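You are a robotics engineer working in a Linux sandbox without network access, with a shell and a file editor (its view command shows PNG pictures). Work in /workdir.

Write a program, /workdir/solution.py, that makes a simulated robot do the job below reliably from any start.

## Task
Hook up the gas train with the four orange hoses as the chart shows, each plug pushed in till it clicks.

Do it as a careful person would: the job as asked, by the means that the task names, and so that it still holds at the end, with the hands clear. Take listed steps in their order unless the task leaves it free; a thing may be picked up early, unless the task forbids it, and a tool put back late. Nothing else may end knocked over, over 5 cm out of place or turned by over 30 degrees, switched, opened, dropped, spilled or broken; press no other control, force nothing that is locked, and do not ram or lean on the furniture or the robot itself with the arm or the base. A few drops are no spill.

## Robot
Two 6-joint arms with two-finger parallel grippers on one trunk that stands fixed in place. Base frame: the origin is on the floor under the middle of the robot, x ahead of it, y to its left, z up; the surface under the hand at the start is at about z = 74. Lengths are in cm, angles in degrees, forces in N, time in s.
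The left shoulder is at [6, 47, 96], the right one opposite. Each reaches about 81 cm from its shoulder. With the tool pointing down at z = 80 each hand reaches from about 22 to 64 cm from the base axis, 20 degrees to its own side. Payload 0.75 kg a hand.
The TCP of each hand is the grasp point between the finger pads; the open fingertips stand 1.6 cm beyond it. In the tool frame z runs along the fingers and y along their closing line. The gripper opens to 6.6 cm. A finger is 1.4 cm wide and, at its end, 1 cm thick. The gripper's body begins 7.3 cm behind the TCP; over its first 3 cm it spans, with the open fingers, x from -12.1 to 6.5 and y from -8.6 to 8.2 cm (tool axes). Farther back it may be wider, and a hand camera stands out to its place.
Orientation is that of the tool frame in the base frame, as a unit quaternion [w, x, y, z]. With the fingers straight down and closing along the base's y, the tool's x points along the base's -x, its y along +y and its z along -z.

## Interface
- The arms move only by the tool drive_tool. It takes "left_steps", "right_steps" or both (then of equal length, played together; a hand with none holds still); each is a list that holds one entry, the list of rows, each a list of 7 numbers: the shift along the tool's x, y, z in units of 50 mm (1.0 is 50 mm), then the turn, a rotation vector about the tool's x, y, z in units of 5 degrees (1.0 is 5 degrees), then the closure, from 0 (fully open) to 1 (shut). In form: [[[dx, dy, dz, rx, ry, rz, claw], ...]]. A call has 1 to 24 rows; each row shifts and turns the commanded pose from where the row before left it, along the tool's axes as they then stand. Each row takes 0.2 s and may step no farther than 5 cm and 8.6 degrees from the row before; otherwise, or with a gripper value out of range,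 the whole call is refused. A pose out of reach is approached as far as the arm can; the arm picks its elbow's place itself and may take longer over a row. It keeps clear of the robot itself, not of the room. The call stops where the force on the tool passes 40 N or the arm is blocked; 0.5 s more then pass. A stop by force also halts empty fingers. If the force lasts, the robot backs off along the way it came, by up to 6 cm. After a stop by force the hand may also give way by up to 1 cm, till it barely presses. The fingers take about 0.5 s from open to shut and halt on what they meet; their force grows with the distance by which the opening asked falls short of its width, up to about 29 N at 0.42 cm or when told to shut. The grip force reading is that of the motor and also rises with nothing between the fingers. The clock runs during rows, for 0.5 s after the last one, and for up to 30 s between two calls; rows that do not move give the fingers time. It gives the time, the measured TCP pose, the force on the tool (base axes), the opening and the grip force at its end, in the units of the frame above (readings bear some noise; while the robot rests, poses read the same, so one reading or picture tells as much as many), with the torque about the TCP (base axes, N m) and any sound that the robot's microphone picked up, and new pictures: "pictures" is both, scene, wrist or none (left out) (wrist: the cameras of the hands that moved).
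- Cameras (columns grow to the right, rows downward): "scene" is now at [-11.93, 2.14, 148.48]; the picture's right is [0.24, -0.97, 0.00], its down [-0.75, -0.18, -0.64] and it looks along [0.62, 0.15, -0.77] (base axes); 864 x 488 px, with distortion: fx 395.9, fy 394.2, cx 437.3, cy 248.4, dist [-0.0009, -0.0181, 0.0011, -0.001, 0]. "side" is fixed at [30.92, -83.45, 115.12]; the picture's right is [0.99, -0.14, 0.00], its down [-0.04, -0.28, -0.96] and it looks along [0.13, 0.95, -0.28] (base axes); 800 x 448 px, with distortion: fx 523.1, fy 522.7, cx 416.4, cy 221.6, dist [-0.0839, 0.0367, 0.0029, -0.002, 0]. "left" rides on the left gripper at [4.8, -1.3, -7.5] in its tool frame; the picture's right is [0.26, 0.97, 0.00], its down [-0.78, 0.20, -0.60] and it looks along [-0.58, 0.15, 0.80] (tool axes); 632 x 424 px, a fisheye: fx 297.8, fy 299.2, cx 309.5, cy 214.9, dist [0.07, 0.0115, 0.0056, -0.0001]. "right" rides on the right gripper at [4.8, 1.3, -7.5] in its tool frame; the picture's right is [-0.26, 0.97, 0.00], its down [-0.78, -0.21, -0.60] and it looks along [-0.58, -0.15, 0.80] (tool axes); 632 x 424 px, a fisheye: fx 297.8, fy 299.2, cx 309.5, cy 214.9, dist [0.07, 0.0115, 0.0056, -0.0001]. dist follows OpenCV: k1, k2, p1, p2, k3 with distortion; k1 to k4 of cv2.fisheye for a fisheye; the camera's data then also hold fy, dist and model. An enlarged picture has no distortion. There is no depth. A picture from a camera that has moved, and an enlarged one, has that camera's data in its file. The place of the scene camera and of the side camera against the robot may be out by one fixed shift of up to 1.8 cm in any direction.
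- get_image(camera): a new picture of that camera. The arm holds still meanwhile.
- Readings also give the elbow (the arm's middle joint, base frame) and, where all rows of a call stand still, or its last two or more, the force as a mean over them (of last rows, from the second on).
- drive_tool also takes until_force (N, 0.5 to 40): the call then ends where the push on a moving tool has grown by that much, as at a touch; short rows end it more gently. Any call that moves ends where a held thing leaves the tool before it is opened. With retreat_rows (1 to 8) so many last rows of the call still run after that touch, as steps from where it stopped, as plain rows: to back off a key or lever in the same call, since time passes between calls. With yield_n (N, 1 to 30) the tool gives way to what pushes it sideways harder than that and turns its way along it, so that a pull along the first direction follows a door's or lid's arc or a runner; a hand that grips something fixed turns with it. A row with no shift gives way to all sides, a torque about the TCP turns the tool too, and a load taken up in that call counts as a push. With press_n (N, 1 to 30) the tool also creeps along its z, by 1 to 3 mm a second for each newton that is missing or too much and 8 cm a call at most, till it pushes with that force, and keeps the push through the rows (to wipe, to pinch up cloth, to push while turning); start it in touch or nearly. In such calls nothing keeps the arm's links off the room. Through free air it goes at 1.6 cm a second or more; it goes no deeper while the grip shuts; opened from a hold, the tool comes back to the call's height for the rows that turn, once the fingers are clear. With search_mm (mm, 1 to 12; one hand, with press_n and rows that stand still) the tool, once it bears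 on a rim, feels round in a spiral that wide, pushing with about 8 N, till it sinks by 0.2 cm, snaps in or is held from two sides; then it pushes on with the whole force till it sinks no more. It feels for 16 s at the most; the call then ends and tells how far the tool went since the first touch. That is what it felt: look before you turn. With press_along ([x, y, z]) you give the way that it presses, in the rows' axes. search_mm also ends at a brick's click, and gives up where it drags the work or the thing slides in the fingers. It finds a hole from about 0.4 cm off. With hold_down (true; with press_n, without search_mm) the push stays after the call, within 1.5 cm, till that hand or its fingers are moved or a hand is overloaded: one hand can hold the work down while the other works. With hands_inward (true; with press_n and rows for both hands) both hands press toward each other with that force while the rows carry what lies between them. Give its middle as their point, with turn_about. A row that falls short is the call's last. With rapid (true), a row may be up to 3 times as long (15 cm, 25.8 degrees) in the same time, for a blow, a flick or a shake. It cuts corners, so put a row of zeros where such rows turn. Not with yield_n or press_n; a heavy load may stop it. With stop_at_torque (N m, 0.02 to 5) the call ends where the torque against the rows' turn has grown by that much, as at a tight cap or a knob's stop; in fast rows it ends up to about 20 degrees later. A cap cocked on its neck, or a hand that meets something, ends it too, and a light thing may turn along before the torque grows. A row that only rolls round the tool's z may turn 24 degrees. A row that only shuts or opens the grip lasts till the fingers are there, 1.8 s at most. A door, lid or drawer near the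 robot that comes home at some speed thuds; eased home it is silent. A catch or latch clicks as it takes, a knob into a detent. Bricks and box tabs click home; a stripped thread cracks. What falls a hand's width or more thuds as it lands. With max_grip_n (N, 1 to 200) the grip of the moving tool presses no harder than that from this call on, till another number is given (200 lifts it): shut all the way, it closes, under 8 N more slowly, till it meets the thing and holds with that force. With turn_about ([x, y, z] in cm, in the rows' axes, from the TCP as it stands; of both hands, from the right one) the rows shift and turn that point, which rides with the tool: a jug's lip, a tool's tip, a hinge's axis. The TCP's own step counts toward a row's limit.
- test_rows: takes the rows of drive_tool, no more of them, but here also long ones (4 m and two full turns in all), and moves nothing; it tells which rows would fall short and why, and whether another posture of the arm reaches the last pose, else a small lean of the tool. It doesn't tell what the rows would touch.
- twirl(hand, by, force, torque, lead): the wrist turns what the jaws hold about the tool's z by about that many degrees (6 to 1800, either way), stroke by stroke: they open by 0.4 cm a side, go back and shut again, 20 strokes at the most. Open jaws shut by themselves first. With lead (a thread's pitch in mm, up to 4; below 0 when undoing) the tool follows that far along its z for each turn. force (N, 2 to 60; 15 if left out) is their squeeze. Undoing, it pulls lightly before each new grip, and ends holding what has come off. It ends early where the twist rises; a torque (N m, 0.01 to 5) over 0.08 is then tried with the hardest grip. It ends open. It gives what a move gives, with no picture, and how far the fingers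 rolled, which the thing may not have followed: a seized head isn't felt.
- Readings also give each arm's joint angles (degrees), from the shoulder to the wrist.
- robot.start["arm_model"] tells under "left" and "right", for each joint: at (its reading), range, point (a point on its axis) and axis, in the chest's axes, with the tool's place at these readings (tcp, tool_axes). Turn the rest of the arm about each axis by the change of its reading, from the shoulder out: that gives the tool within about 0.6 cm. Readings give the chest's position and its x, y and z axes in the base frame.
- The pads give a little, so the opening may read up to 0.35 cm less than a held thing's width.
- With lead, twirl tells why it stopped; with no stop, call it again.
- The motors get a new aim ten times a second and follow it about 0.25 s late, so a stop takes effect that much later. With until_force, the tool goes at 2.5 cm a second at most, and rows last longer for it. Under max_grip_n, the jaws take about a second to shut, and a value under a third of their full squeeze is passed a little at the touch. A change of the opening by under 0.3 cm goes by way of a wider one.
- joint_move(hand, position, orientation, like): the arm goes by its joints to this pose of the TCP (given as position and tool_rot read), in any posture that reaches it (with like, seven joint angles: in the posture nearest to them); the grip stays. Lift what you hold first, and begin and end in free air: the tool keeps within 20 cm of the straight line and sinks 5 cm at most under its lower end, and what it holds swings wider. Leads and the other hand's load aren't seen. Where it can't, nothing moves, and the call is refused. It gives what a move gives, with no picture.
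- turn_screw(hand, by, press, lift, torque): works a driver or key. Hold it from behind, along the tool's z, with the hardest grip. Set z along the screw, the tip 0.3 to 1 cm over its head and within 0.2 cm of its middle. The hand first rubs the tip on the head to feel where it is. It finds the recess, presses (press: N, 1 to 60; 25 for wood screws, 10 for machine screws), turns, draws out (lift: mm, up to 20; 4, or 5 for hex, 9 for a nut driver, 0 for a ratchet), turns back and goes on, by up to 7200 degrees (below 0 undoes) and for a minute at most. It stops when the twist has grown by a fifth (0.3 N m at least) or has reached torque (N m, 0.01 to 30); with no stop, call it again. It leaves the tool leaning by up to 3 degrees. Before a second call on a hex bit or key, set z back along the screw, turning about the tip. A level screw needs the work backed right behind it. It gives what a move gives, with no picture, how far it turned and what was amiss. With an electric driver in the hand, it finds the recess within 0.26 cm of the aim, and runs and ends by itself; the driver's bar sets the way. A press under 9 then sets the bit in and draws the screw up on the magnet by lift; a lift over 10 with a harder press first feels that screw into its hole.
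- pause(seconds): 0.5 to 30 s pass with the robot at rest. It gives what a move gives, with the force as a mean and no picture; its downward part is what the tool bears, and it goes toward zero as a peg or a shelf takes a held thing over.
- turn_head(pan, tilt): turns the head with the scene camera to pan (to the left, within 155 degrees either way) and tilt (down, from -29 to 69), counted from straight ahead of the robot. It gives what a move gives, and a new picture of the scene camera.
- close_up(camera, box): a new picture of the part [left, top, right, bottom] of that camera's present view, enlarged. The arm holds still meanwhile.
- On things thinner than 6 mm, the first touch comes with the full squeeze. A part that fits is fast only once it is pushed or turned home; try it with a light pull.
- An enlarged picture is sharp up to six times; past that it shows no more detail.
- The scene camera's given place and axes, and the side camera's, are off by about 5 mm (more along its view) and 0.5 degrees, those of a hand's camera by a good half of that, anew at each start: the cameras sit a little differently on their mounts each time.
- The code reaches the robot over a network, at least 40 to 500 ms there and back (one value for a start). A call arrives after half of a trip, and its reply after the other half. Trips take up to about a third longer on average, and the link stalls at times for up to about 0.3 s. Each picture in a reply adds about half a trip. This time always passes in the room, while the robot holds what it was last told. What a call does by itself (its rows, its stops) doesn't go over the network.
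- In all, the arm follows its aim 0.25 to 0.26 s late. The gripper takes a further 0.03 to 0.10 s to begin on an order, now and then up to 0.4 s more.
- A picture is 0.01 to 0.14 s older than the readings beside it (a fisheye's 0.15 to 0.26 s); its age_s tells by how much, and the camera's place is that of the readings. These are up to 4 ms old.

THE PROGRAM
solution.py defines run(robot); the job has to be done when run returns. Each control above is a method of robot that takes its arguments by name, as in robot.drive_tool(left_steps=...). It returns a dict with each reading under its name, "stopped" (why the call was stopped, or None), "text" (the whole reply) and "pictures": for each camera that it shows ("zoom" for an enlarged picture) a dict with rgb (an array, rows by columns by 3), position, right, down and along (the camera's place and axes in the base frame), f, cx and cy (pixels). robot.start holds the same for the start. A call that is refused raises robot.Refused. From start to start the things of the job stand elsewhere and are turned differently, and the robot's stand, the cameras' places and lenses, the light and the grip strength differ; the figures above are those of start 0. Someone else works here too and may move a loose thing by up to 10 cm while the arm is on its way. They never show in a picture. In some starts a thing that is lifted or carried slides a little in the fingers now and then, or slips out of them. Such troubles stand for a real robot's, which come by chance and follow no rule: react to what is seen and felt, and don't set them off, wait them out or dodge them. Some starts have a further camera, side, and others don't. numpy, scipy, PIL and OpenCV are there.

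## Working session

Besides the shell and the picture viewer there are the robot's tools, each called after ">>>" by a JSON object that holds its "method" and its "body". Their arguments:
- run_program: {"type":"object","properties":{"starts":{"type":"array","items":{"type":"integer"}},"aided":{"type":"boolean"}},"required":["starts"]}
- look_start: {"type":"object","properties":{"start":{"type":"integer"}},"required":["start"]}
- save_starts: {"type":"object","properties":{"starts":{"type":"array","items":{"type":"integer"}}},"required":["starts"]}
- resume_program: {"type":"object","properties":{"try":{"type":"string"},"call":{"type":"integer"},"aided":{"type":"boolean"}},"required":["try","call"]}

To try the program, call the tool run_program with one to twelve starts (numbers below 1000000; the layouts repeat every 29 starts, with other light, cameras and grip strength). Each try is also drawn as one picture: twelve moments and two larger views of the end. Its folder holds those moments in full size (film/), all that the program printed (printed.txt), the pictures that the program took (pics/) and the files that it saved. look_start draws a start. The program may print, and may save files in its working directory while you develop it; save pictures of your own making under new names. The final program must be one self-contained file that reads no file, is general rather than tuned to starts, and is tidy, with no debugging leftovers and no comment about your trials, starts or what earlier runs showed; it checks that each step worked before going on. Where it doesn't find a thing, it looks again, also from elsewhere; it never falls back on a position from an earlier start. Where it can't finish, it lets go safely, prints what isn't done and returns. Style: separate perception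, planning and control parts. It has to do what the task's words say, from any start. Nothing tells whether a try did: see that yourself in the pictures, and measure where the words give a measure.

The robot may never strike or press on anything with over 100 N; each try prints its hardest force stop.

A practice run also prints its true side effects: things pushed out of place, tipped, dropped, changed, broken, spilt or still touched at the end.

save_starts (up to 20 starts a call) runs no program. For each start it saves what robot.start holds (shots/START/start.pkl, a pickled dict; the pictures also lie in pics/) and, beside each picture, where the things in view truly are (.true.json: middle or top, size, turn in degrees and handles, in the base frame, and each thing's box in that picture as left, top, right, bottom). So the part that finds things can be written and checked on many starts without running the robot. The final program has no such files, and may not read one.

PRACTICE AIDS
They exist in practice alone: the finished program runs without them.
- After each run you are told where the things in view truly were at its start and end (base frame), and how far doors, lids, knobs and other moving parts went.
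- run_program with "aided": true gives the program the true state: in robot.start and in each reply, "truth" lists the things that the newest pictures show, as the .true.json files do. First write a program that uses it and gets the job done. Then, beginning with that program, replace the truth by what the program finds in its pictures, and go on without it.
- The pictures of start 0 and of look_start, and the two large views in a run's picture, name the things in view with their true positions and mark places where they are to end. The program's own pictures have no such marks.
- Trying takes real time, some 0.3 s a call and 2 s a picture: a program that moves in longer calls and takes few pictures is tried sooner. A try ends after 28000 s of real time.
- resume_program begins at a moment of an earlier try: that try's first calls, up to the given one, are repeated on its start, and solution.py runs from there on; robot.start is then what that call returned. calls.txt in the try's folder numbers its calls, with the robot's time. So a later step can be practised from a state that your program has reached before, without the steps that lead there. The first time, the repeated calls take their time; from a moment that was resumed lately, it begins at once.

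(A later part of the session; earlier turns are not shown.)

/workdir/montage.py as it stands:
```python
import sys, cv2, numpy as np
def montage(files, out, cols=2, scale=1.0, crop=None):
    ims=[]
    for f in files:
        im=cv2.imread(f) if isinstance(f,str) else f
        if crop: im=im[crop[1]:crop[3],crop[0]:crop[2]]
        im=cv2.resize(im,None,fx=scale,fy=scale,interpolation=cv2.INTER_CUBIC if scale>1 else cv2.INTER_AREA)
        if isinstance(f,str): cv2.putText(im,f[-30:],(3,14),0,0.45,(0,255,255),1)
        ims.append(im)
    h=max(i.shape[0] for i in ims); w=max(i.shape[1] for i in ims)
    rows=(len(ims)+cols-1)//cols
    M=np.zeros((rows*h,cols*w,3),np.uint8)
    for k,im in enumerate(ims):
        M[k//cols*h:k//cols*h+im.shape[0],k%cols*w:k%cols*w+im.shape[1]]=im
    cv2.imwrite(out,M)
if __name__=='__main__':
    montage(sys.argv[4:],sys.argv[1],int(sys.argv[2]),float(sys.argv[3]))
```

```bash
cd /workdir; ls; ls runs; wc -l src/*.py; cat src/00_head.py; cat dev.py
```

```text
base.py
camlib.py
dev.py
montage.py
pics
runs
shots
solution.py
src
start0
t_bench.py
t_cal.py
t_fit.py
t_joint.py
t_joint2.py
v
003_start0
004_start0
005_start6
006_start6
007_start0
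007_start1
007_start10
007_start11
007_start2
007_start3
007_start4
007_start5
007_start6
007_start7
007_start8
007_start9
008_start6
009_start6
010_start6
011_start6
012_start6
013_start6
014_start6
015_start6
016_start6
017_start6
018_start6
019_start6
020_start6
  122 src/00_head.py
   59 src/10_rack.py
  147 src/20_bench.py
  185 src/30_fit.py
  513 total
"""Hook up the gas train: four hoses, eight plugs, as the chart shows."""
import itertools

import cv2
import numpy as np
from scipy import ndimage
from scipy.optimize import least_squares
from scipy.spatial.transform import Rotation

# ----------------------------------------------------------------------------
# The equipment (cm, degrees)
# ----------------------------------------------------------------------------
BENCH_Z = 74.0
PORT_Z = BENCH_Z + 16.6
PORT_R, PORT_H, HOLE_R = 1.0, 2.0, 0.4
# The ports from left to right, and the four links between them on the chart.
PORTS = (("gas in", "blue"), ("trap", "red"), ("trap", "white"), ("washer", "red"),
         ("washer", "white"), ("dryer", "red"), ("dryer", "white"), ("bubbler", "red"))
PORT_OFFSETS = np.array([0.0, 9.0, 13.0, 21.0, 25.0, 33.0, 37.0, 46.0])
LINKS = ((0, 2), (1, 3), (4, 5), (6, 7))

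# A plug along its axis, from the middle of its hexagon toward its nose.
HEX_R, HEX_END = 0.866, 1.25
NOSE_R, NOSE_END = 0.32, 2.45
FERRULE_R, FERRULE_END = 0.42, -2.0
HOSE_R, HOSE_LENGTH = 0.37, 27.0

UP = np.array([0.0, 0.0, 1.0])
HANDS = ("left", "right")
SIDE = {"left": 1.0, "right": -1.0}


# ----------------------------------------------------------------------------
# Geometry
# ----------------------------------------------------------------------------
def unit(v):
    v = np.asarray(v, float)
    return v / (np.linalg.norm(v, axis=-1, keepdims=True) + 1e-12)


def turn(axis, degrees):
    return Rotation.from_rotvec(unit(axis) * np.radians(degrees)).as_matrix()


def heading_vector(degrees):
    return np.array([np.cos(np.radians(degrees)), np.sin(np.radians(degrees)), 0.0])


def heading_of(v):
    return np.degrees(np.arctan2(v[1], v[0]))


def wrap(degrees):
    return (degrees + 180.0) % 360.0 - 180.0


def angle_between(a, b):
    return np.degrees(np.arccos(np.clip(unit(a) @ unit(b), -1.0, 1.0)))


def across(v, axis):
    """The part of v at right angles to the unit vector axis."""
    return v - (v @ axis) * axis


def turn_onto(a, b):
    """The least rotation that takes direction a to direction b."""
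    return turn(np.cross(a, b), angle_between(a, b))


def rotation_vector(R):
    return np.degrees(Rotation.from_matrix(R).as_rotvec())


class View:
    """A picture with its camera."""

    def __init__(self, picture):
        self.rgb = picture["rgb"]
        self.position = np.array(picture["position"], float)
        axes = np.array([picture["right"], picture["down"], picture["along"]], float).T
        self.axes = Rotation.from_matrix(axes).as_matrix()
        self.focal = np.array([picture["f"], picture.get("fy", picture["f"])], float)
        self.centre = np.array([picture["cx"], picture["cy"]], float)
        self.size = np.array(self.rgb.shape[1::-1], float)

    def project(self, points):
        local = (np.asarray(points, float) - self.position) @ self.axes
        return local[..., :2] / np.maximum(local[..., 2:], 1e-3) * self.focal + self.centre

    def rays(self, pixels):
        xy = (np.asarray(pixels, float) - self.centre) / self.focal
        return unit(np.concatenate([xy, np.ones_like(xy[..., :1])], -1) @ self.axes.T)

    def on_level(self, pixels, z):
        rays = self.rays(pixels)
        return self.position + rays * ((z - self.position[2]) / rays[..., 2:])

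    def scale_at(self, point):
        """Pixels per cm."""
        return self.focal[0] / ((point - self.position) @ self.axes[:, 2])

    def shows(self, points, margin=0.0):
        pixels = self.project(points)
        return np.all((pixels >= margin) & (pixels <= self.size - 1 - margin), axis=-1)


def sample(image, pixels):
    """Bilinear samples of an image at (..., 2) pixels."""
    flat = np.asarray(pixels, np.float32).reshape(-1, 2)
    count = len(flat)
    grid = np.resize(flat, (-(-count // 1024), 1024, 2))
    values = cv2.remap(image, grid, None, cv2.INTER_LINEAR, borderMode=cv2.BORDER_REPLICATE)
    values = values.reshape(-1, *image.shape[2:])[:count]
    return values.reshape(*np.shape(pixels)[:-1], *image.shape[2:])


def blurred(image, sigma):
    return cv2.GaussianBlur(np.asarray(image, np.float32), (0, 0), sigma)


CHAMFER=0.12; PORT_ROUND=0.08; PORT_R=0.9; HEX_FLAT=0.75; HEX_ROUND=0.08
import glob, json, pickle, sys, time
for _f in sorted(glob.glob('/workdir/src/*.py')): exec(compile(open(_f).read(),_f,'exec'))
np.set_printoptions(precision=2,suppress=True,linewidth=200)
from montage import montage
def load(f):
    f=f.replace('.png','').replace('.json','')
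    p=json.load(open(f+'.json')); p['rgb']=cv2.imread(f+'.png')[:,:,::-1].copy(); return p
def true_plugs(s):
    T={}
    for f in glob.glob(f'/workdir/shots/{s%29}/pics/*.true.json'):
        for t in json.load(open(f))['things']:
            if t['name']=='hose plug': T[tuple(t['centre'])]=t
    return list(T.values())
def draw(view,fits,scale=1.0,gamma=0.7):
    im=(255*(view.rgb[:,:,::-1]/255.)**gamma).astype(np.uint8); im=cv2.resize(im,None,fx=scale,fy=scale,interpolation=cv2.INTER_CUBIC)
    for outline,f in fits:
        if f is None: continue
        eye=(f.axes.T@(view.position-f.point))[None]
        for ends,w,_,dark in outline(eye):
            P=view.project(ends[0]@f.axes.T+f.point); w=np.broadcast_to(w,(1,len(P)))[0]
            for (a,b),k in zip(P,w):
                if k>0: cv2.line(im,tuple(np.round(((a+.5)*scale-.5)*16).astype(int)),tuple(np.round(((b+.5)*scale-.5)*16).astype(int)),(0,255,0) if dark else (255,0,255),1,cv2.LINE_AA,4)
    return im
```

```bash
cd /workdir; cat src/10_rack.py src/20_bench.py src/30_fit.py
```

```text
# ----------------------------------------------------------------------------
# Perception: the rack
# ----------------------------------------------------------------------------
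def colour_name(rgb):
    r, g, b = rgb
    if r > 0.72 * (g + b):
        return "red"
    if b > 0.7 * (r + g):
        return "blue"
    if min(rgb) > 0.68 * max(rgb):
        return "white"
    return None


def find_ports(view):
    """The eight ports, left to right: dark holes in coloured tops that stand in a row."""
    step = 0.08
    xs, ys = np.arange(36, 64, step), np.arange(-46, 46, step)
    grid = np.stack(np.meshgrid(xs, ys, [PORT_Z], indexing="ij"), -1)[:, :, 0]
    top = blurred(sample(view.rgb, view.project(grid)), 0.1 / step)
    value = top.max(-1)
    shifts = [np.round(0.75 / step * heading_vector(a)[:2]).astype(int) for a in range(0, 360, 30)]
    ring = np.array([np.roll(value, shift, (0, 1)) for shift in shifts])
    depth = blurred((np.sort(ring, 0)[1] - value) / (ring.mean(0) + 20), 0.08 / step)
    peaks = (depth == ndimage.maximum_filter(depth, int(1.5 / step))) & (depth > 0.2)
    holes = []
    for i, j in np.argwhere(peaks & view.shows(grid, 8)):
        around = np.array([top[(i + a) % len(xs), (j + b) % len(ys)] for a, b in shifts])
        names = [colour_name(rgb) for rgb in around]
        colour = colour_name(np.median(around, 0))
        if colour and names.count(colour) >= 9:
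            holes.append((grid[i, j], colour, depth[i, j]))
    return fit_row(holes)


def fit_row(holes):
    """Lay the rack's row of ports through the holes that were seen."""
    places = np.array([hole[0] for hole in holes]).reshape(-1, 3)
    fits = np.array([[hole[1] == colour for hole in holes] for _, colour in PORTS])
    options = np.argwhere(fits)
    best = []
    for (i, a), (j, b) in itertools.combinations(options, 2):
        span = PORT_OFFSETS[j] - PORT_OFFSETS[i]
        if span < 20:
            continue
        along = (places[b] - places[a]) / span
        if abs(np.linalg.norm(along) - 1) > 0.06 or along[1] > -0.8:
            continue
        row = places[a] + np.outer(PORT_OFFSETS - PORT_OFFSETS[i], along)
        misses = np.linalg.norm(row[:, None] - places, axis=-1) + 9.0 * ~fits
        matched = [(k, misses[k].argmin()) for k in range(len(PORTS)) if misses[k].min() < 0.4]
        best = max(best, matched, key=len)
    if len(best) < 6:
        return None
    ports, seen = np.array(best).T
    along = unit(np.polyfit(PORT_OFFSETS[ports], places[seen], 1)[0])
    return places[seen].mean(0) + np.outer(PORT_OFFSETS - PORT_OFFSETS[ports].mean(), along)


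# ----------------------------------------------------------------------------
# Perception: hoses that lie on the bench
# ----------------------------------------------------------------------------
def orangeness(rgb):
    """1 on a hose, 0 elsewhere."""
    r, g, b = np.moveaxis(np.asarray(rgb, np.float32) + 4.0, -1, 0)
    return (np.clip(((r - b) / r - 0.42) / 0.2, 0, 1) * np.clip((0.72 - g / r) / 0.1, 0, 1)
            * np.clip(((g - b) / r - 0.05) / 0.08, 0, 1))


def greenness(rgb):
    """The bench's colour, alike in light and shade."""
    r, g, b = np.moveaxis(np.log(np.asarray(rgb, np.float32) + 4.0), -1, 0)
    return g - (r + b) / 2


class Hose:
    """A hose on the bench: its centre line, its plugs as (middle, nose direction), and how
    strongly the picture says that something lies across it."""

    def __init__(self, line, plugs, covered):
        self.line, self.plugs, self.covered = line, plugs, covered


class BenchMap:
    """The bench in front of the rack as seen from straight above."""

    STEP = 0.0625
    ORIGIN = np.array([12.0, -52.0, BENCH_Z + 0.75])

    def __init__(self, views, rack_front):
        xs = np.arange(self.ORIGIN[0], rack_front + 1.0, self.STEP)
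        ys = np.arange(self.ORIGIN[1], -self.ORIGIN[1], self.STEP)
        grid = np.stack(np.meshgrid(xs, ys, self.ORIGIN[2:], indexing="ij"), -1)[:, :, 0]
        total, weight = np.zeros(grid.shape, np.float32), np.full(grid.shape[:2], 1e-6, np.float32)
        for view in views:
            pixels = view.project(grid)
            inside = np.clip(np.minimum(pixels, view.size - 1 - pixels).min(-1), 0, 40)
            total += sample(view.rgb, pixels) * inside[..., None]
            weight += inside
        self.rgb = blurred(total / weight[..., None], 0.05 / self.STEP)
        self.seen = weight > 0.5
        self.orange = orangeness(self.rgb).astype(np.float32)
        near = (blurred(self.orange, 1.5 / self.STEP) > 0.02) & self.seen
        if not near.any():
            near = self.seen
        value, green = self.rgb.mean(-1), greenness(self.rgb)
        darker = np.clip((0.9 - value / np.percentile(value[near], 70)) / 0.15, 0, 1)
        greyer = np.clip((np.percentile(green[near], 70) - green - 0.03) / 0.05, 0, 1)
        self.dark = (darker * greyer * (1 - self.orange)).astype(np.float32)
        self.glow = np.maximum(self.rgb[..., 0] - self.rgb[..., 2], 0) * self.orange
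        ridge = blurred(self.glow, 0.12 / self.STEP)
        full = np.percentile(np.append(ridge[self.orange > 0.9], 1.0), 85)
        self.ridge = np.minimum(ridge / full, 1.0).astype(np.float32)

    def at(self, image, points):
        return sample(image, (np.asarray(points)[..., 1::-1] - self.ORIGIN[1::-1]) / self.STEP)

    def plug_score(self, middles, headings):
        nose = np.stack([np.cos(headings), np.sin(headings)], -1)[:, None]
        side = nose[..., ::-1] * [-1, 1]

        def mean(image, alongs, sides):
            a, s = np.array(list(itertools.product(alongs, sides))).T
            return self.at(image, middles[:, None] + a[:, None] * nose + s[:, None] * side).mean(-1)

        lengthwise = np.linspace(-1.1, 1.1, 7)
        body = mean(self.dark, lengthwise, np.linspace(-0.62, 0.62, 5))
        flanks = [mean(self.dark, lengthwise, (s, 1.15 * s)) for s in (-1.15, 1.15)]
        ends = mean(self.dark, (-1.55, 1.55), (-0.65, 0.0, 0.65))
        hose = mean(self.orange, (-2.3, -2.7, -3.1), (-0.35, 0.0, 0.35))
        ferrule = mean(self.orange, (-1.4, -1.7), (-0.2, 0.0, 0.2))
        return body * (1 - 0.25 * sum(flanks) - 0.5 * ends) * np.minimum(hose / 0.55, 1) - 0.4 * ferrule

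    def find_plugs(self):
        solid = blurred(self.dark, 0.45 / self.STEP) > 0.6
        beside = ndimage.maximum_filter(self.orange, int(5.5 / self.STEP)) > 0.8
        spots = np.argwhere((solid & beside & self.seen)[::3, ::3]) * 3 * self.STEP + self.ORIGIN[:2]
        if not len(spots):
            return []
        headings = np.radians(np.arange(0, 360, 10))
        scores = np.array([self.plug_score(spots, np.full(len(spots), h)) for h in headings])
        score, heading = scores.max(0), headings[scores.argmax(0)]
        fine = np.array(list(itertools.product(np.linspace(-0.2, 0.2, 7), np.linspace(-0.2, 0.2, 7),
                                               np.radians(np.arange(-9, 10, 3)))))
        plugs = []
        while score.max() > 0.45:
            k = score.argmax()
            tries = np.append(spots[k], heading[k]) + fine
            weights = np.exp(60 * self.plug_score(tries[:, :2], tries[:, 2]).astype(float))
            x, y, h = weights @ tries / weights.sum()
            plugs.append((np.array([x, y, self.ORIGIN[2]]), heading_vector(np.degrees(h))))
            score[np.linalg.norm(spots - spots[k], axis=1) < 1.45] = 0
        return plugs

    def trace(self, plug, others):
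        """Follow the hose from a plug; gives its centre line and the plug at its far end."""
        step, turns = 0.5, np.radians([-14, -8, -3, 0, 3, 8, 14])
        start = (plug[0] + FERRULE_END * plug[1])[:2]
        paths = (start + np.outer(np.linspace(-0.4, 0.4, 5), plug[1][1::-1] * [-1, 1]))[:, None]
        headings, costs = np.full(5, np.radians(heading_of(-plug[1]))), np.zeros(5)
        best = (np.inf, None, None)
        for count in range(1, int((HOSE_LENGTH + 1.5) / step) + 1):
            parent = np.repeat(np.arange(len(paths)), len(turns))
            bend = np.tile(turns, len(paths))
            headings = headings[parent] + bend
            forward = np.stack([np.cos(headings), np.sin(headings)], -1)
            ends = paths[parent, -1] + step * forward
            costs = costs[parent] + 1 - self.at(self.ridge, ends) + 12 * bend ** 2
            order = np.argsort(costs)
            cells = np.round(np.c_[ends / 0.1, headings / 0.1][order]) @ [4e6, 1e3, 1]
            keep = order[np.sort(np.unique(cells, return_index=True)[1])[:700]]
            paths = np.concatenate([paths[parent[keep]], ends[keep, None]], 1)
            headings, costs, forward = headings[keep], costs[keep], forward[keep]
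            short = HOSE_LENGTH - count * step
            if abs(short) < step / 2 and costs[0] + 14 < best[0]:
                best = (costs[0] + 14, paths[0], None)
            for other in others if abs(short) <= 1.5 else ():
                miss = np.linalg.norm(paths[:, -1] - (other[0] + FERRULE_END * other[1])[:2], axis=1)
                total = costs + 4 * miss ** 2 + 20 * (1 - forward @ other[1][:2]) + short ** 2
                if total.min() < best[0]:
                    best = (total.min(), paths[total.argmin()], other)
        return best

    def covering(self, line):
        """The deepest dark stroke across the middle of a hose."""
        dense = ndimage.zoom(line, (6, 1), order=1)[8:-8]
        side = unit(np.gradient(dense, axis=0))[:, ::-1] * [-1, 1]
        glow = np.max([self.at(self.glow, dense + s * side) for s in (-0.08, 0.0, 0.08)], 0)
        glow = ndimage.gaussian_filter1d(glow, 0.8)
        return float(np.max(1 - glow / (ndimage.percentile_filter(glow, 70, 90) + 1e-3)))

    def find_hoses(self):
        plugs = self.find_plugs()
        traces = [(*self.trace(p, [q for q in plugs if q is not p]), p) for p in plugs]
        hoses, used = [], set()
        for _, line, far, near in sorted(traces, key=lambda t: t[0]):
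            if id(near) in used:
                continue
            ends = [near] if far is None or id(far) in used else [near, far]
            used.update(id(p) for p in ends)
            visible = line[:np.flatnonzero(self.at(self.orange, line) > 0.5).max(initial=6) + 1]
            level = np.full(len(visible), BENCH_Z + HOSE_R)
            hoses.append(Hose(np.c_[visible, level], ends, self.covering(visible)))
        return hoses


# ----------------------------------------------------------------------------
# Perception: fitting the outline of a plug or a port to a close picture
# ----------------------------------------------------------------------------
class Fit:
    """Where a round or six-sided thing is: a point on its axis and its axes, z along it."""

    def __init__(self, point, axes, score=0.0):
        self.point, self.axes, self.score = np.asarray(point, float), np.asarray(axes, float), score

    @property
    def axis(self):
        return self.axes[:, 2]

    def along(self, distance):
        return self.point + distance * self.axis

    def moved(self, point, axes):
        """The same in the outer frame of a frame that has this origin and these axes."""
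        return Fit(point + axes @ self.point, axes @ self.axes, self.score)


def frame_along(axis, hint):
    """Axes with z along axis and x toward hint."""
    z = unit(axis)
    x = unit(across(np.asarray(hint, float), z))
    return np.stack([x, np.cross(z, x), z], -1)


def ring(radius, level, angles):
    level = np.broadcast_to(level, np.shape(angles))
    return np.stack([radius * np.cos(angles), radius * np.sin(angles), level], -1)


def flanks(eye, radius, low, high):
    """The two sides of a cylinder that show against the background, for eyes in its frame."""
    angles = np.arctan2(eye[:, 1:2], eye[:, :1]) + half_turn(eye, radius) * [-1, 1]
    return np.stack([ring(radius, low, angles), ring(radius, high, angles)], 2)


def half_turn(eye, radius):
    return np.arccos(np.clip(radius / np.hypot(eye[:, :1], eye[:, 1:2]), 0, 1))


def rim(eye, radius, level, near, pieces=4):
    """The near or the far arc of a circle, as chords."""
    facing, half = np.arctan2(eye[:, 1:2], eye[:, :1]), half_turn(eye, radius)
    middle, half = (facing, half) if near else (facing + np.pi, np.pi - half)
    grow = 1 + (np.pi / pieces) ** 2 / 12
    points = ring(radius * grow, level, middle + half * np.linspace(-1, 1, pieces + 1))
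    return np.stack([points[:, :-1], points[:, 1:]], 2)


def end_rim(eye, radius, level, outward, pieces=4):
    """The arc of a cylinder's end that shows against the background."""
    hidden = (eye[:, 2] - level) * outward < 0
    return np.where(hidden[:, None, None, None], rim(eye, radius, level, True, pieces),
                    rim(eye, radius, level, False, pieces))


def plug_outline(eye):
    """A plug's edges in its own frame, as groups of (ends, weight, a level inside, rounding,
    whether it is dark inside)."""
    angles = np.arange(7) * np.pi / 3
    radius, end = (HEX_FLAT - HEX_ROUND) / np.sqrt(0.75), HEX_END - HEX_ROUND
    back, front = ring(radius, -end, angles), ring(radius, end, angles)
    faces = eye @ ring(1.0, 0.0, angles[:6] + np.pi / 6).T > HEX_FLAT
    before = np.roll(faces, 1, axis=1)
    long = np.stack([back[:6], front[:6]], 1)[None]
    fronts, backs = np.stack([front[:6], front[1:]], 1)[None], np.stack([back[:6], back[1:]], 1)[None]
    return [(long, 1.0 * (faces != before), 0.0, HEX_ROUND, True),
            (fronts, 0.5 * (faces != (eye[:, 2:] > end)), 0.0, HEX_ROUND, True),
            (backs, 0.4 * (faces != (eye[:, 2:] < -end)), 0.0, HEX_ROUND, True),
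            (flanks(eye, NOSE_R, HEX_END + 0.25, NOSE_END - CHAMFER), 0.8, 0.0, 0.0, False),
            (end_rim(eye, NOSE_R - CHAMFER, NOSE_END, 1, 3), 0.1, 0.0, 0.0, False),
            (flanks(eye, FERRULE_R, FERRULE_END, -HEX_END - 0.25), 0.25, 0.0, 0.0, False)]


def port_outline(eye):
    """The same for a port, whose frame has z upward from the middle of its top."""
    return [(flanks(eye, PORT_R, 0.2 - PORT_H, -0.15), 1.5, -1.0, 0.0, False),
            (rim(eye, PORT_R - PORT_ROUND, -PORT_ROUND, False, 6), 0.3, -1.0, PORT_ROUND, False),
            (rim(eye, PORT_R - PORT_ROUND, PORT_ROUND - PORT_H, True, 6), 0.12, -1.0, PORT_ROUND, False),
            (rim(eye, HOLE_R, 0.0, True), 0.4, 0.0, 0.0, True),
            (rim(eye, HOLE_R, 0.0, False), 0.4, 0.0, 0.0, True)]


class OutlineFitter:
    """Moves a model about till its outline lies on the picture's edges."""

    def __init__(self, view):
        self.view = view
        self.log = np.log(view.rgb.astype(np.float32) + 20.0)
        self.orange = blurred(orangeness(view.rgb), 2.0)
        self.levels = {}
        self.random = np.random.default_rng(0)

    def level(self, reach):
        """The picture, blurred to suit samples that lie so many pixels off an edge."""
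        if reach not in self.levels:
            self.levels[reach] = blurred(self.log, 0.5 * reach)
        return self.levels[reach]

    def pixels(self, points, axes, local):
        """Where places given in each candidate's own frame lie in the picture."""
        local = np.broadcast_to(local, (len(points), *np.shape(local)[1:]))
        world = local.reshape(len(points), -1, 3) @ np.swapaxes(axes, 1, 2) + points[:, None]
        return self.view.project(world).reshape(*local.shape[:-1], 2)

    def edges(self, outline, points, axes, count):
        """Spots along each candidate's edges, with outward normals, weights and polarity."""
        groups = outline(np.einsum("nij,ni->nj", axes, self.view.position - points))
        shapes = [(len(points), group[0].shape[1]) for group in groups]
        ends = np.concatenate([np.broadcast_to(g[0], (*s, 2, 3)) for g, s in zip(groups, shapes)], 1)
        weight, inner, rounding, dark = (np.concatenate([np.broadcast_to(g[k], s) for g, s in zip(groups, shapes)], 1)
                                  for k in (1, 2, 3, 4))
        a, b = np.moveaxis(self.pixels(points, axes, ends), 2, 0)
        normal = unit(b - a)[..., ::-1] * [-1, 1]
        inner = self.pixels(points, axes, inner[..., None] * UP)
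        normal *= np.sign(np.sum(((a + b) / 2 - inner) * normal, -1, keepdims=True))
        outward = normal * (rounding * self.view.scale_at(points)[:, None])[..., None]
        spots = (a + outward)[:, :, None] + ((np.arange(count) + 0.5) / count)[:, None] * (b - a)[:, :, None]
        return spots, normal[:, :, None], weight, dark

    def change(self, spots, normal, dark, reach):
        """How much the picture changes across each edge, from 0 to 1."""
        image = self.level(reach)
        inside = np.all((spots > 1) & (spots < self.view.size - 2), -1, keepdims=True)
        step = ((sample(image, spots + reach * normal) - sample(image, spots - reach * normal)) * inside).mean(-2)
        return np.where(dark, step.mean(-1) / 0.3, np.sqrt((step ** 2).mean(-1)) / 0.12)

    def contrast(self, outline, points, axes, reach, count=4):
        spots, normal, weight, dark = self.edges(outline, points, axes, count)
        change = self.change(spots, normal, dark, reach)
        return (weight * change / (np.abs(change) + 1)).sum(1) / weight.sum(1)

    def search(self, merit, guess, spread, widths, rounds=6, crowd=160):
        """Cross-entropy search about the guess. spread: three shifts and three turns in its axes;
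        widths: how far off the outline the picture is sampled, stage by stage, in cm."""
        mean, covariance = np.zeros(6), np.eye(6)
        ranks = np.log(crowd / 4 + 0.5) - np.log(np.arange(1, crowd // 4 + 1))
        ranks /= ranks.sum()
        for width in widths:
            reach = max(1.5, round(width * self.view.scale_at(guess.point), 1))
            for _ in range(rounds):
                tries = self.random.multivariate_normal(mean, covariance, crowd)
                scores = merit(*candidates(guess, tries * spread), reach) - 0.002 * (tries ** 2).sum(1)
                best = tries[np.argsort(-scores)[:len(ranks)]]
                covariance = 0.3 * covariance + 0.7 * ((best - mean).T * ranks) @ (best - mean)
                mean = ranks @ best
        points, axes = candidates(guess, mean[None] * spread)
        return Fit(points[0], axes[0], float(merit(points, axes, reach)[0]))

    def nearest_edges(self, outline, fit, reach):
        """For short pieces of the outline: where the picture has an edge beside them, and how sure."""
        spots, normal, weight, dark = (a[0] for a in self.edges(outline, fit.point[None], fit.axes[None], 24))
        spots, normal = spots.reshape(-1, 4, 6, 2), normal[:, None]
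        shifts = np.arange(-reach, reach + 0.01, 0.25)
        change = self.change(spots + shifts[:, None, None, None, None] * normal, normal, dark[:, None], 1.0)
        peak = change.max(0)
        pull = np.clip(change - 0.8 * peak, 0, None) * (np.abs(shifts[:, None, None] - shifts[change.argmax(0)]) < 1.6)
        shift = (pull * shifts[:, None, None]).sum(0) / (pull.sum(0) + 1e-9)
        sure = np.clip(peak, 0, None) / (np.abs(peak) + 0.7) * (np.abs(shift) < reach - 0.6)
        return spots.mean(2) + shift[..., None] * normal[:, :, 0], normal[:, :, 0], sure * weight[:, None]

    def polish(self, outline, fit, spread):
        """Least squares on the edges beside the outline, to a fraction of a pixel."""
        step = np.zeros(6)
        for reach in (5.0, 3.0, 2.5):
            found, normal, sure = self.nearest_edges(outline, Fit(*(a[0] for a in candidates(fit, step[None] * spread))), reach)
            for _ in range(4):
                steps = step + np.vstack([np.zeros(6), 1e-3 * np.eye(6)])
                spots = self.edges(outline, *candidates(fit, steps * spread), 4)[0]
                misses = np.sum((spots - found) * normal, -1).reshape(7, -1)
                slopes = (misses[1:] - misses[0]) / 1e-3
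                weights = 4 * sure.ravel() / (1 + (misses[0] / (0.25 * reach)) ** 2)
                step -= np.linalg.solve((slopes * weights) @ slopes.T + np.eye(6), (slopes * weights) @ misses[0] + step)
        points, axes = candidates(fit, step[None] * spread)
        return Fit(points[0], axes[0], float(self.contrast(outline, points, axes, 2.0, 12)[0]))


def candidates(guess, steps):
    """Points and axes of the guess when shifted, tilted and rolled by each of these steps."""
    tilts = Rotation.from_rotvec(np.radians(steps[:, 3:] * [1, 1, 0]))
    rolls = Rotation.from_rotvec(np.radians(steps[:, 3:] * [0, 0, 1]))
    return guess.point + steps[:, :3] @ guess.axes.T, guess.axes @ (tilts * rolls).as_matrix()
```

```bash
cd /workdir; cat base.py; cat camlib.py; cat t_cal.py
```

```text
import numpy as np, pickle
from scipy.spatial.transform import Rotation as Rot
np.set_printoptions(precision=2,suppress=True,linewidth=200)
def pose(r,h):
    q=r[h+'_tool_rot']; return np.array(r[h+'_position'],float), Rot.from_quat([q[1],q[2],q[3],q[0]]).as_matrix()
def rows_to(p0,R0,p1,R1,claw,step=4.0,turn=7.5,n=None):
    rv=Rot.from_matrix(R0.T@R1).as_rotvec()
    n=n or max(1,int(np.ceil(max(np.linalg.norm(p1-p0)/step,np.degrees(np.linalg.norm(rv))/turn))))
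    rows=[];R=R0
    for i in range(n):
        rows.append([*(R.T@(p1-p0)/n/5),*(np.degrees(rv)/n/5),claw]); R=R@Rot.from_rotvec(rv/n).as_matrix()
    return [[float(x) for x in r] for r in rows]
DOWN=np.diag([-1.,1,-1])
def rz(a): return Rot.from_euler('z',a,degrees=True).as_matrix()
def ry(a): return Rot.from_euler('y',a,degrees=True).as_matrix()
def rx(a): return Rot.from_euler('x',a,degrees=True).as_matrix()
def unit(v): v=np.array(v,float); return v/np.linalg.norm(v)
class Dev:
    def __init__(s,robot):
        s.robot=robot; s.r=robot.start; s.cmd={h:pose(s.r,h) for h in ('left','right')}; s.claw={h:(0.0 if s.r[h+'_width']>6 else 1.0 if s.r[h+'_grip_force']>5 else 1-s.r[h+'_width']/6.6) for h in ('left','right')}
    def show(s,h,tag=''):
        r=s.r; pm,Rm=pose(r,h); p,R=s.cmd[h]
        print(tag,r['time'],h,pm,'err',pm-p,np.degrees(Rot.from_matrix(Rm@R.T).as_rotvec()),'F',r[h+'_wrist_force'],'w',r[h+'_width'],r[h+'_grip_force'],r[h+'_joint angles'],r['stopped'],[l for l in r['text'].split('\n') if not l.startswith(('left_','right_','time','chest','head')) and 'joints allow' not in l])
    def go(s,h,p=None,R=None,claw=None,step=4.0,turn=7.5,n=None,tag='',**kw):
        p0,R0=s.cmd[h]; p=p0 if p is None else np.array(p,float); R=R0 if R is None else R
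        if claw is not None: s.claw[h]=claw
        rows=rows_to(p0,R0,p,R,s.claw[h],step,turn,n)
        for i in range(0,len(rows),24):
            k=dict(kw)
            if i+24<len(rows): k.pop('pictures',None)
            s.r=s.robot.drive_tool(**{h+'_steps':[rows[i:i+24]]},**k)
            if s.r['stopped']: break
        s.cmd[h]=(p,R); s.show(h,tag)
        if s.r['stopped'] or 'press_n' in kw: s.cmd[h]=pose(s.r,h)
        return s.r
    def truth(s,name='hose plug'):
        for t in s.r.get('truth',[]) if not isinstance(s.r.get('truth'),dict) else s.r['truth']['things']:
            if t['name']==name: print('   ',t['centre'],t.get('yaw'),t.get('tilt'))
def grasp_frame(nose,back,alpha):
    """tool frame whose z makes alpha with the nose; back = direction from which the tool comes"""
    nose=unit(nose); a=-unit(back-nose*(np.dot(back,nose))); al=np.radians(alpha)
    z=np.cos(al)*nose+np.sin(al)*a; x=np.sin(al)*nose-np.cos(al)*a
    return np.c_[x,np.cross(z,x),z]
SIDE={'left':1,'right':-1}
R0=np.array([[0,0,1.],[0,1,0],[-1,0,0]])
LIM=np.array([[-175,175],[-104,70],[0,0],[2,178],[-175,175],[-105,126],[-175,175.]])
def fk(h,q):
    m=-SIDE[h]; S=np.array([6,47.*SIDE[h],96]); W=rz(m*q[0])
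    E=S+W@ry(q[1]+11.31)@[0,0,30.59]; F=W@ry(q[1]+q[3]-90); Wr=E+F@[30,0,0]
    R=F@rx(m*q[4])@ry(q[5])@rx(m*q[6])@R0
    return Wr+19.97*R[:,2],R
def ik(h,p,R):
    m=-SIDE[h]; w=p-19.97*R[:,2]-np.array([6,47.*SIDE[h],96]); r=np.hypot(w[0],w[1]); D=np.linalg.norm(w)
    if D>60.4: return []
    q1=np.degrees(np.arctan2(w[1],w[0])); el=np.degrees(np.arctan2(w[2],r))
    a=np.degrees(np.arccos((30.59**2+D*D-900)/(2*30.59*D))); b=np.degrees(np.arccos((900+D*D-30.59**2)/(60*D)))
    q2=90-el-a-11.31; pf=b-el; q4=pf+90-q2
    M=(rz(q1)@ry(pf)).T@R@R0.T
    a5,a6,a7=Rot.from_matrix(M).as_euler('XYX',degrees=True)
    wrap=lambda x:(x+180)%360-180
    return [np.array([m*q1,q2,0,q4,m*a5,a6,m*a7]),np.array([m*q1,q2,0,q4,m*wrap(a5+180),-a6,m*wrap(a7+180)])]
def hd(a): return np.array([np.cos(np.radians(a)),np.sin(np.radians(a)),0])
def plugs(d):
    T=d.r['truth']; T=T['things'] if isinstance(T,dict) else T
    return [t for t in T if t['name']=='hose plug']
def held(d,h,pr=True):
    p,_=pose(d.r,h); t=min(plugs(d),key=lambda t:np.linalg.norm(np.array(t['centre'])-p))
    if pr: print('   plug',t['centre'],t['yaw'],t['tilt'])
    return np.array(t['centre']),t
def jac(h,q):
    p0,R0_=fk(h,q); J=[]
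    for i in range(7):
        d=np.zeros(7); d[i]=1e-3; p,R=fk(h,q+d)
        J.append(np.r_[(p-p0)/100,Rot.from_matrix(R@R0_.T).as_rotvec()]/np.radians(1e-3))
    return np.array(J).T
def near_ik(h,p,R,q):
    S=ik(h,p,R); return min(S,key=lambda s:np.abs(s-q).sum())
def jgo(d,h,qs,**kw):
    p0,R0=d.cmd[h]; rows=[]
    for q in qs:
        p,R=fk(h,q); rows+=rows_to(p0,R0,p,R,d.claw[h],n=1); p0,R0=p,R
    d.r=d.robot.drive_tool(**{h+'_steps':[rows]},**kw); d.cmd[h]=(p0,R0)
    return d.r
def onto(a,b):
    a=unit(a);b=unit(b);c=np.cross(a,b);n=np.linalg.norm(c)
    return np.eye(3) if n<1e-9 else Rot.from_rotvec(c/n*np.arctan2(n,a@b)).as_matrix()
def tumble(h,q0,R0,gs,ps):
    """orientations with gravity gs[k] in the tool frame, yaw free"""
    G=[R0.T@[0,0,-1.]];P=[fk(h,q0)[0]]
    for g,p in zip(gs,ps):
        g0,p0=G[-1],P[-1]; rv=Rot.from_matrix(onto(g0,g)).as_rotvec(); n=max(1,int(np.degrees(np.linalg.norm(rv))/10+.99),int(np.linalg.norm(p-p0)/3))
        for i in range(1,n+1): G.append(Rot.from_rotvec(rv*i/n).apply(g0)); P.append(p0+(p-p0)*i/n)
    S=[(0,q0,0,[])]; R=R0
    for g,p in zip(G[1:],P[1:]):
        R=onto(R@g,[0,0,-1.])@R; N=[]
        for y in range(-360,360,10):
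            for q in ik(h,p,rz(y)@R):
                mg=np.minimum(q-LIM[:,0],LIM[:,1]-q)[[0,1,3,4,5,6]].min()
                if mg<4 or abs(q[5])<15: continue
                c=[(s[0]+((q-s[1])**2).sum()/100+20/mg,q,y,s[3]+[(p,rz(y)@R,q)]) for s in S if abs(y-s[2])<=30 and np.abs(q-s[1]).max()<45]
                if c: N.append(min(c,key=lambda t:t[0]))
        S=N
    return min(S,key=lambda t:t[0])[3]
def follow(d,h,path,**kw):
    p0,R0=d.cmd[h]; rows=[]
    for p,R,*_ in path: rows+=rows_to(p0,R0,p,R,d.claw[h],4,7.5); p0,R0=p,R
    for i in range(0,len(rows),24):
        d.r=d.robot.drive_tool(**{h+'_steps':[rows[i:i+24]]},**(kw if i+24>=len(rows) else {}))
        if d.r['stopped']: print('STOP',d.r['stopped'])
    d.cmd[h]=(p0,R0)
NOSE=np.array([.866,0,.5]); AWAY=np.array([-.5,0,.866])
def gdir(lean,az):
    """gravity in the tool frame: lean 0 = nose down; az counterclockwise from above when nose down"""
    dd=Rot.from_rotvec(-NOSE*np.radians(az)).apply(AWAY); return np.cos(np.radians(lean))*NOSE+np.sin(np.radians(lean))*dd
import numpy as np, cv2, json, pickle
from scipy.spatial.transform import Rotation as Rot
from scipy.optimize import least_squares
class Cam:
    def __init__(s,p):
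        s.p=np.array(p['position'],float); s.R=np.array([p['right'],p['down'],p['along']],float).T
        u,_,vt=np.linalg.svd(s.R); s.R=u@vt
        s.K=np.array([[p['f'],0,p['cx']],[0,p.get('fy',p['f']),p['cy']],[0,0,1.]])
        s.dist=np.array(p['dist'],float) if 'dist' in p else None
        s.fish=p.get('model')=='fisheye'; s.rgb=p.get('rgb')
    def proj(s,P):
        P=np.atleast_2d(np.array(P,float)); Q=(P-s.p)@s.R
        if s.fish:
            r=np.hypot(Q[:,0],Q[:,1])+1e-12; t=np.arctan2(r,Q[:,2]); k=s.dist
            td=t*(1+k[0]*t**2+k[1]*t**4+k[2]*t**6+k[3]*t**8)
            xy=Q[:,:2]*(td/r)[:,None]
            return xy*[s.K[0,0],s.K[1,1]]+s.K[:2,2]
        return cv2.projectPoints(Q,np.zeros(3),np.zeros(3),s.K,s.dist)[0][:,0]
    def ray(s,uv):
        uv=np.atleast_2d(np.array(uv,float))[:,None,:]
        xy=(cv2.fisheye.undistortPoints(uv,s.K,s.dist) if s.fish else cv2.undistortPoints(uv,s.K,s.dist))[:,0]
        d=np.c_[xy,np.ones(len(xy))]@s.R.T
        return d/np.linalg.norm(d,axis=1)[:,None]
    def onz(s,uv,z):
        d=s.ray(uv); return s.p+d*((z-s.p[2])/d[:,2])[:,None]
def load(f):
    f=f.replace('.png','').replace('.json','')
    p=json.load(open(f+'.json')); p['rgb']=cv2.imread(f+'.png')[:,:,::-1].copy(); return p
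def tri(cams,uvs):
    A=np.zeros((3,3));b=np.zeros(3)
    for c,uv in zip(cams,uvs):
        d=c.ray(uv)[0]; M=np.eye(3)-np.outer(d,d); A+=M; b+=M@c.p
    return np.linalg.solve(A,b)
import dev
from dev import *
Z=[0,0,-1]
plugs=[('005_start6/pics/004_zoom',[307,127],15.5,[0,-1,0]),('005_start6/pics/012_zoom',[282,140],10.2,[0,-1,0]),('005_start6/pics/019_zoom',[282,312],10.2,Z),
('008_start6/pics/034_zoom',[345,545],9.9,Z),('009_start6/pics/044_zoom',[345,545],9.9,Z),('013_start6/pics/069_zoom',[345,545],9.9,Z),('014_start6/pics/082_zoom',[352,415],15,Z)]
ports=[('008_start6/pics/034_zoom',[253.5,131.5],11.2),('009_start6/pics/044_zoom',[299,278.5],11.2),('008_start6/pics/037_zoom',[267,197],11.2),('013_start6/pics/057_zoom',[312,357],10.9),('013_start6/pics/069_zoom',[330,430],10.6)]
items=[]
for f,px,dist,ax in plugs:
    v=View(load('runs/'+f)); F=OutlineFitter(v); r=v.rays(px); g=Fit(v.position+dist*r,frame_along(ax,np.cross(ax,r)))
    sp=np.array([.15,.6,.3,5,4,12]); a=F.search(lambda p,A,r:F.contrast(plug_outline,p,A,r),g,sp,(0.15,0.08,0.04)); a=F.polish(plug_outline,a,sp); items.append([f,F,plug_outline,a,sp])
for f,px,dist in ports:
    v=View(load('runs/'+f)); F=OutlineFitter(v); r=v.rays(px); g=Fit(v.position+dist*r,frame_along([0,0,1],[0,1,0]))
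    sp=np.array([.15,.5,.15,4,3,0.01]); a=F.search(lambda p,A,r:F.contrast(port_outline,p,A,r),g,sp,(0.1,0.06,0.03)); a=F.polish(port_outline,a,sp); items.append([f,F,port_outline,a,sp])
names=['HEX_ROUND','HEX_END','NOSE_R','NOSE_END','FERRULE_R','PORT_H','HOLE_R','PORT_ROUND']
for it in range(4):
    meas=[F.nearest_edges(o,a,5.0 if it<2 else 3.0) for f,F,o,a,sp in items]
    x0=np.array([getattr(dev,n) for n in names])
    def res(x):
        for n,v,v0 in zip(names,x,x0): setattr(dev,n,v0+0.01*v)
        out=[0.05*x[:len(names)]]
        for k,((f,F,o,a,sp),(found,normal,sure)) in enumerate(zip(items,meas)):
            st=x[len(names)+6*k:][:6]; spots=F.edges(o,*candidates(a,st[None]*sp),4)[0][0]
            out+= [(np.sum((spots-found)*normal,-1)*np.sqrt(4*sure)).ravel(),st*0.5]
        return np.concatenate(out)
    s=least_squares(res,np.zeros(len(names)+6*len(items)),loss='cauchy',f_scale=0.8,max_nfev=12); res(s.x)
    for k,I in enumerate(items):
        p,A=candidates(I[3],s.x[len(names)+6*k:][:6][None]*I[4]); I[3]=Fit(p[0],A[0])
    print({n:round(float(getattr(dev,n)),3) for n in names},s.cost)
ims=[]
for f,F,o,a,sp in items:
    b=F.polish(o,a,sp); print(f,a.point,a.axis,'->',b.point,b.axis,round(b.score,2))
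    im=draw(F.view,[(o,b)],2); c=np.clip(F.view.project(b.along(0.3 if o is plug_outline else -.8))*2,[240,360],[1264-240,1264-360]).astype(int); ims.append(im[c[1]-360:c[1]+360,c[0]-240:c[0]+240])
montage([ims[i] for i in (0,1,2,4,6,7,8,11)],'v/a.png',4,1.0)
```

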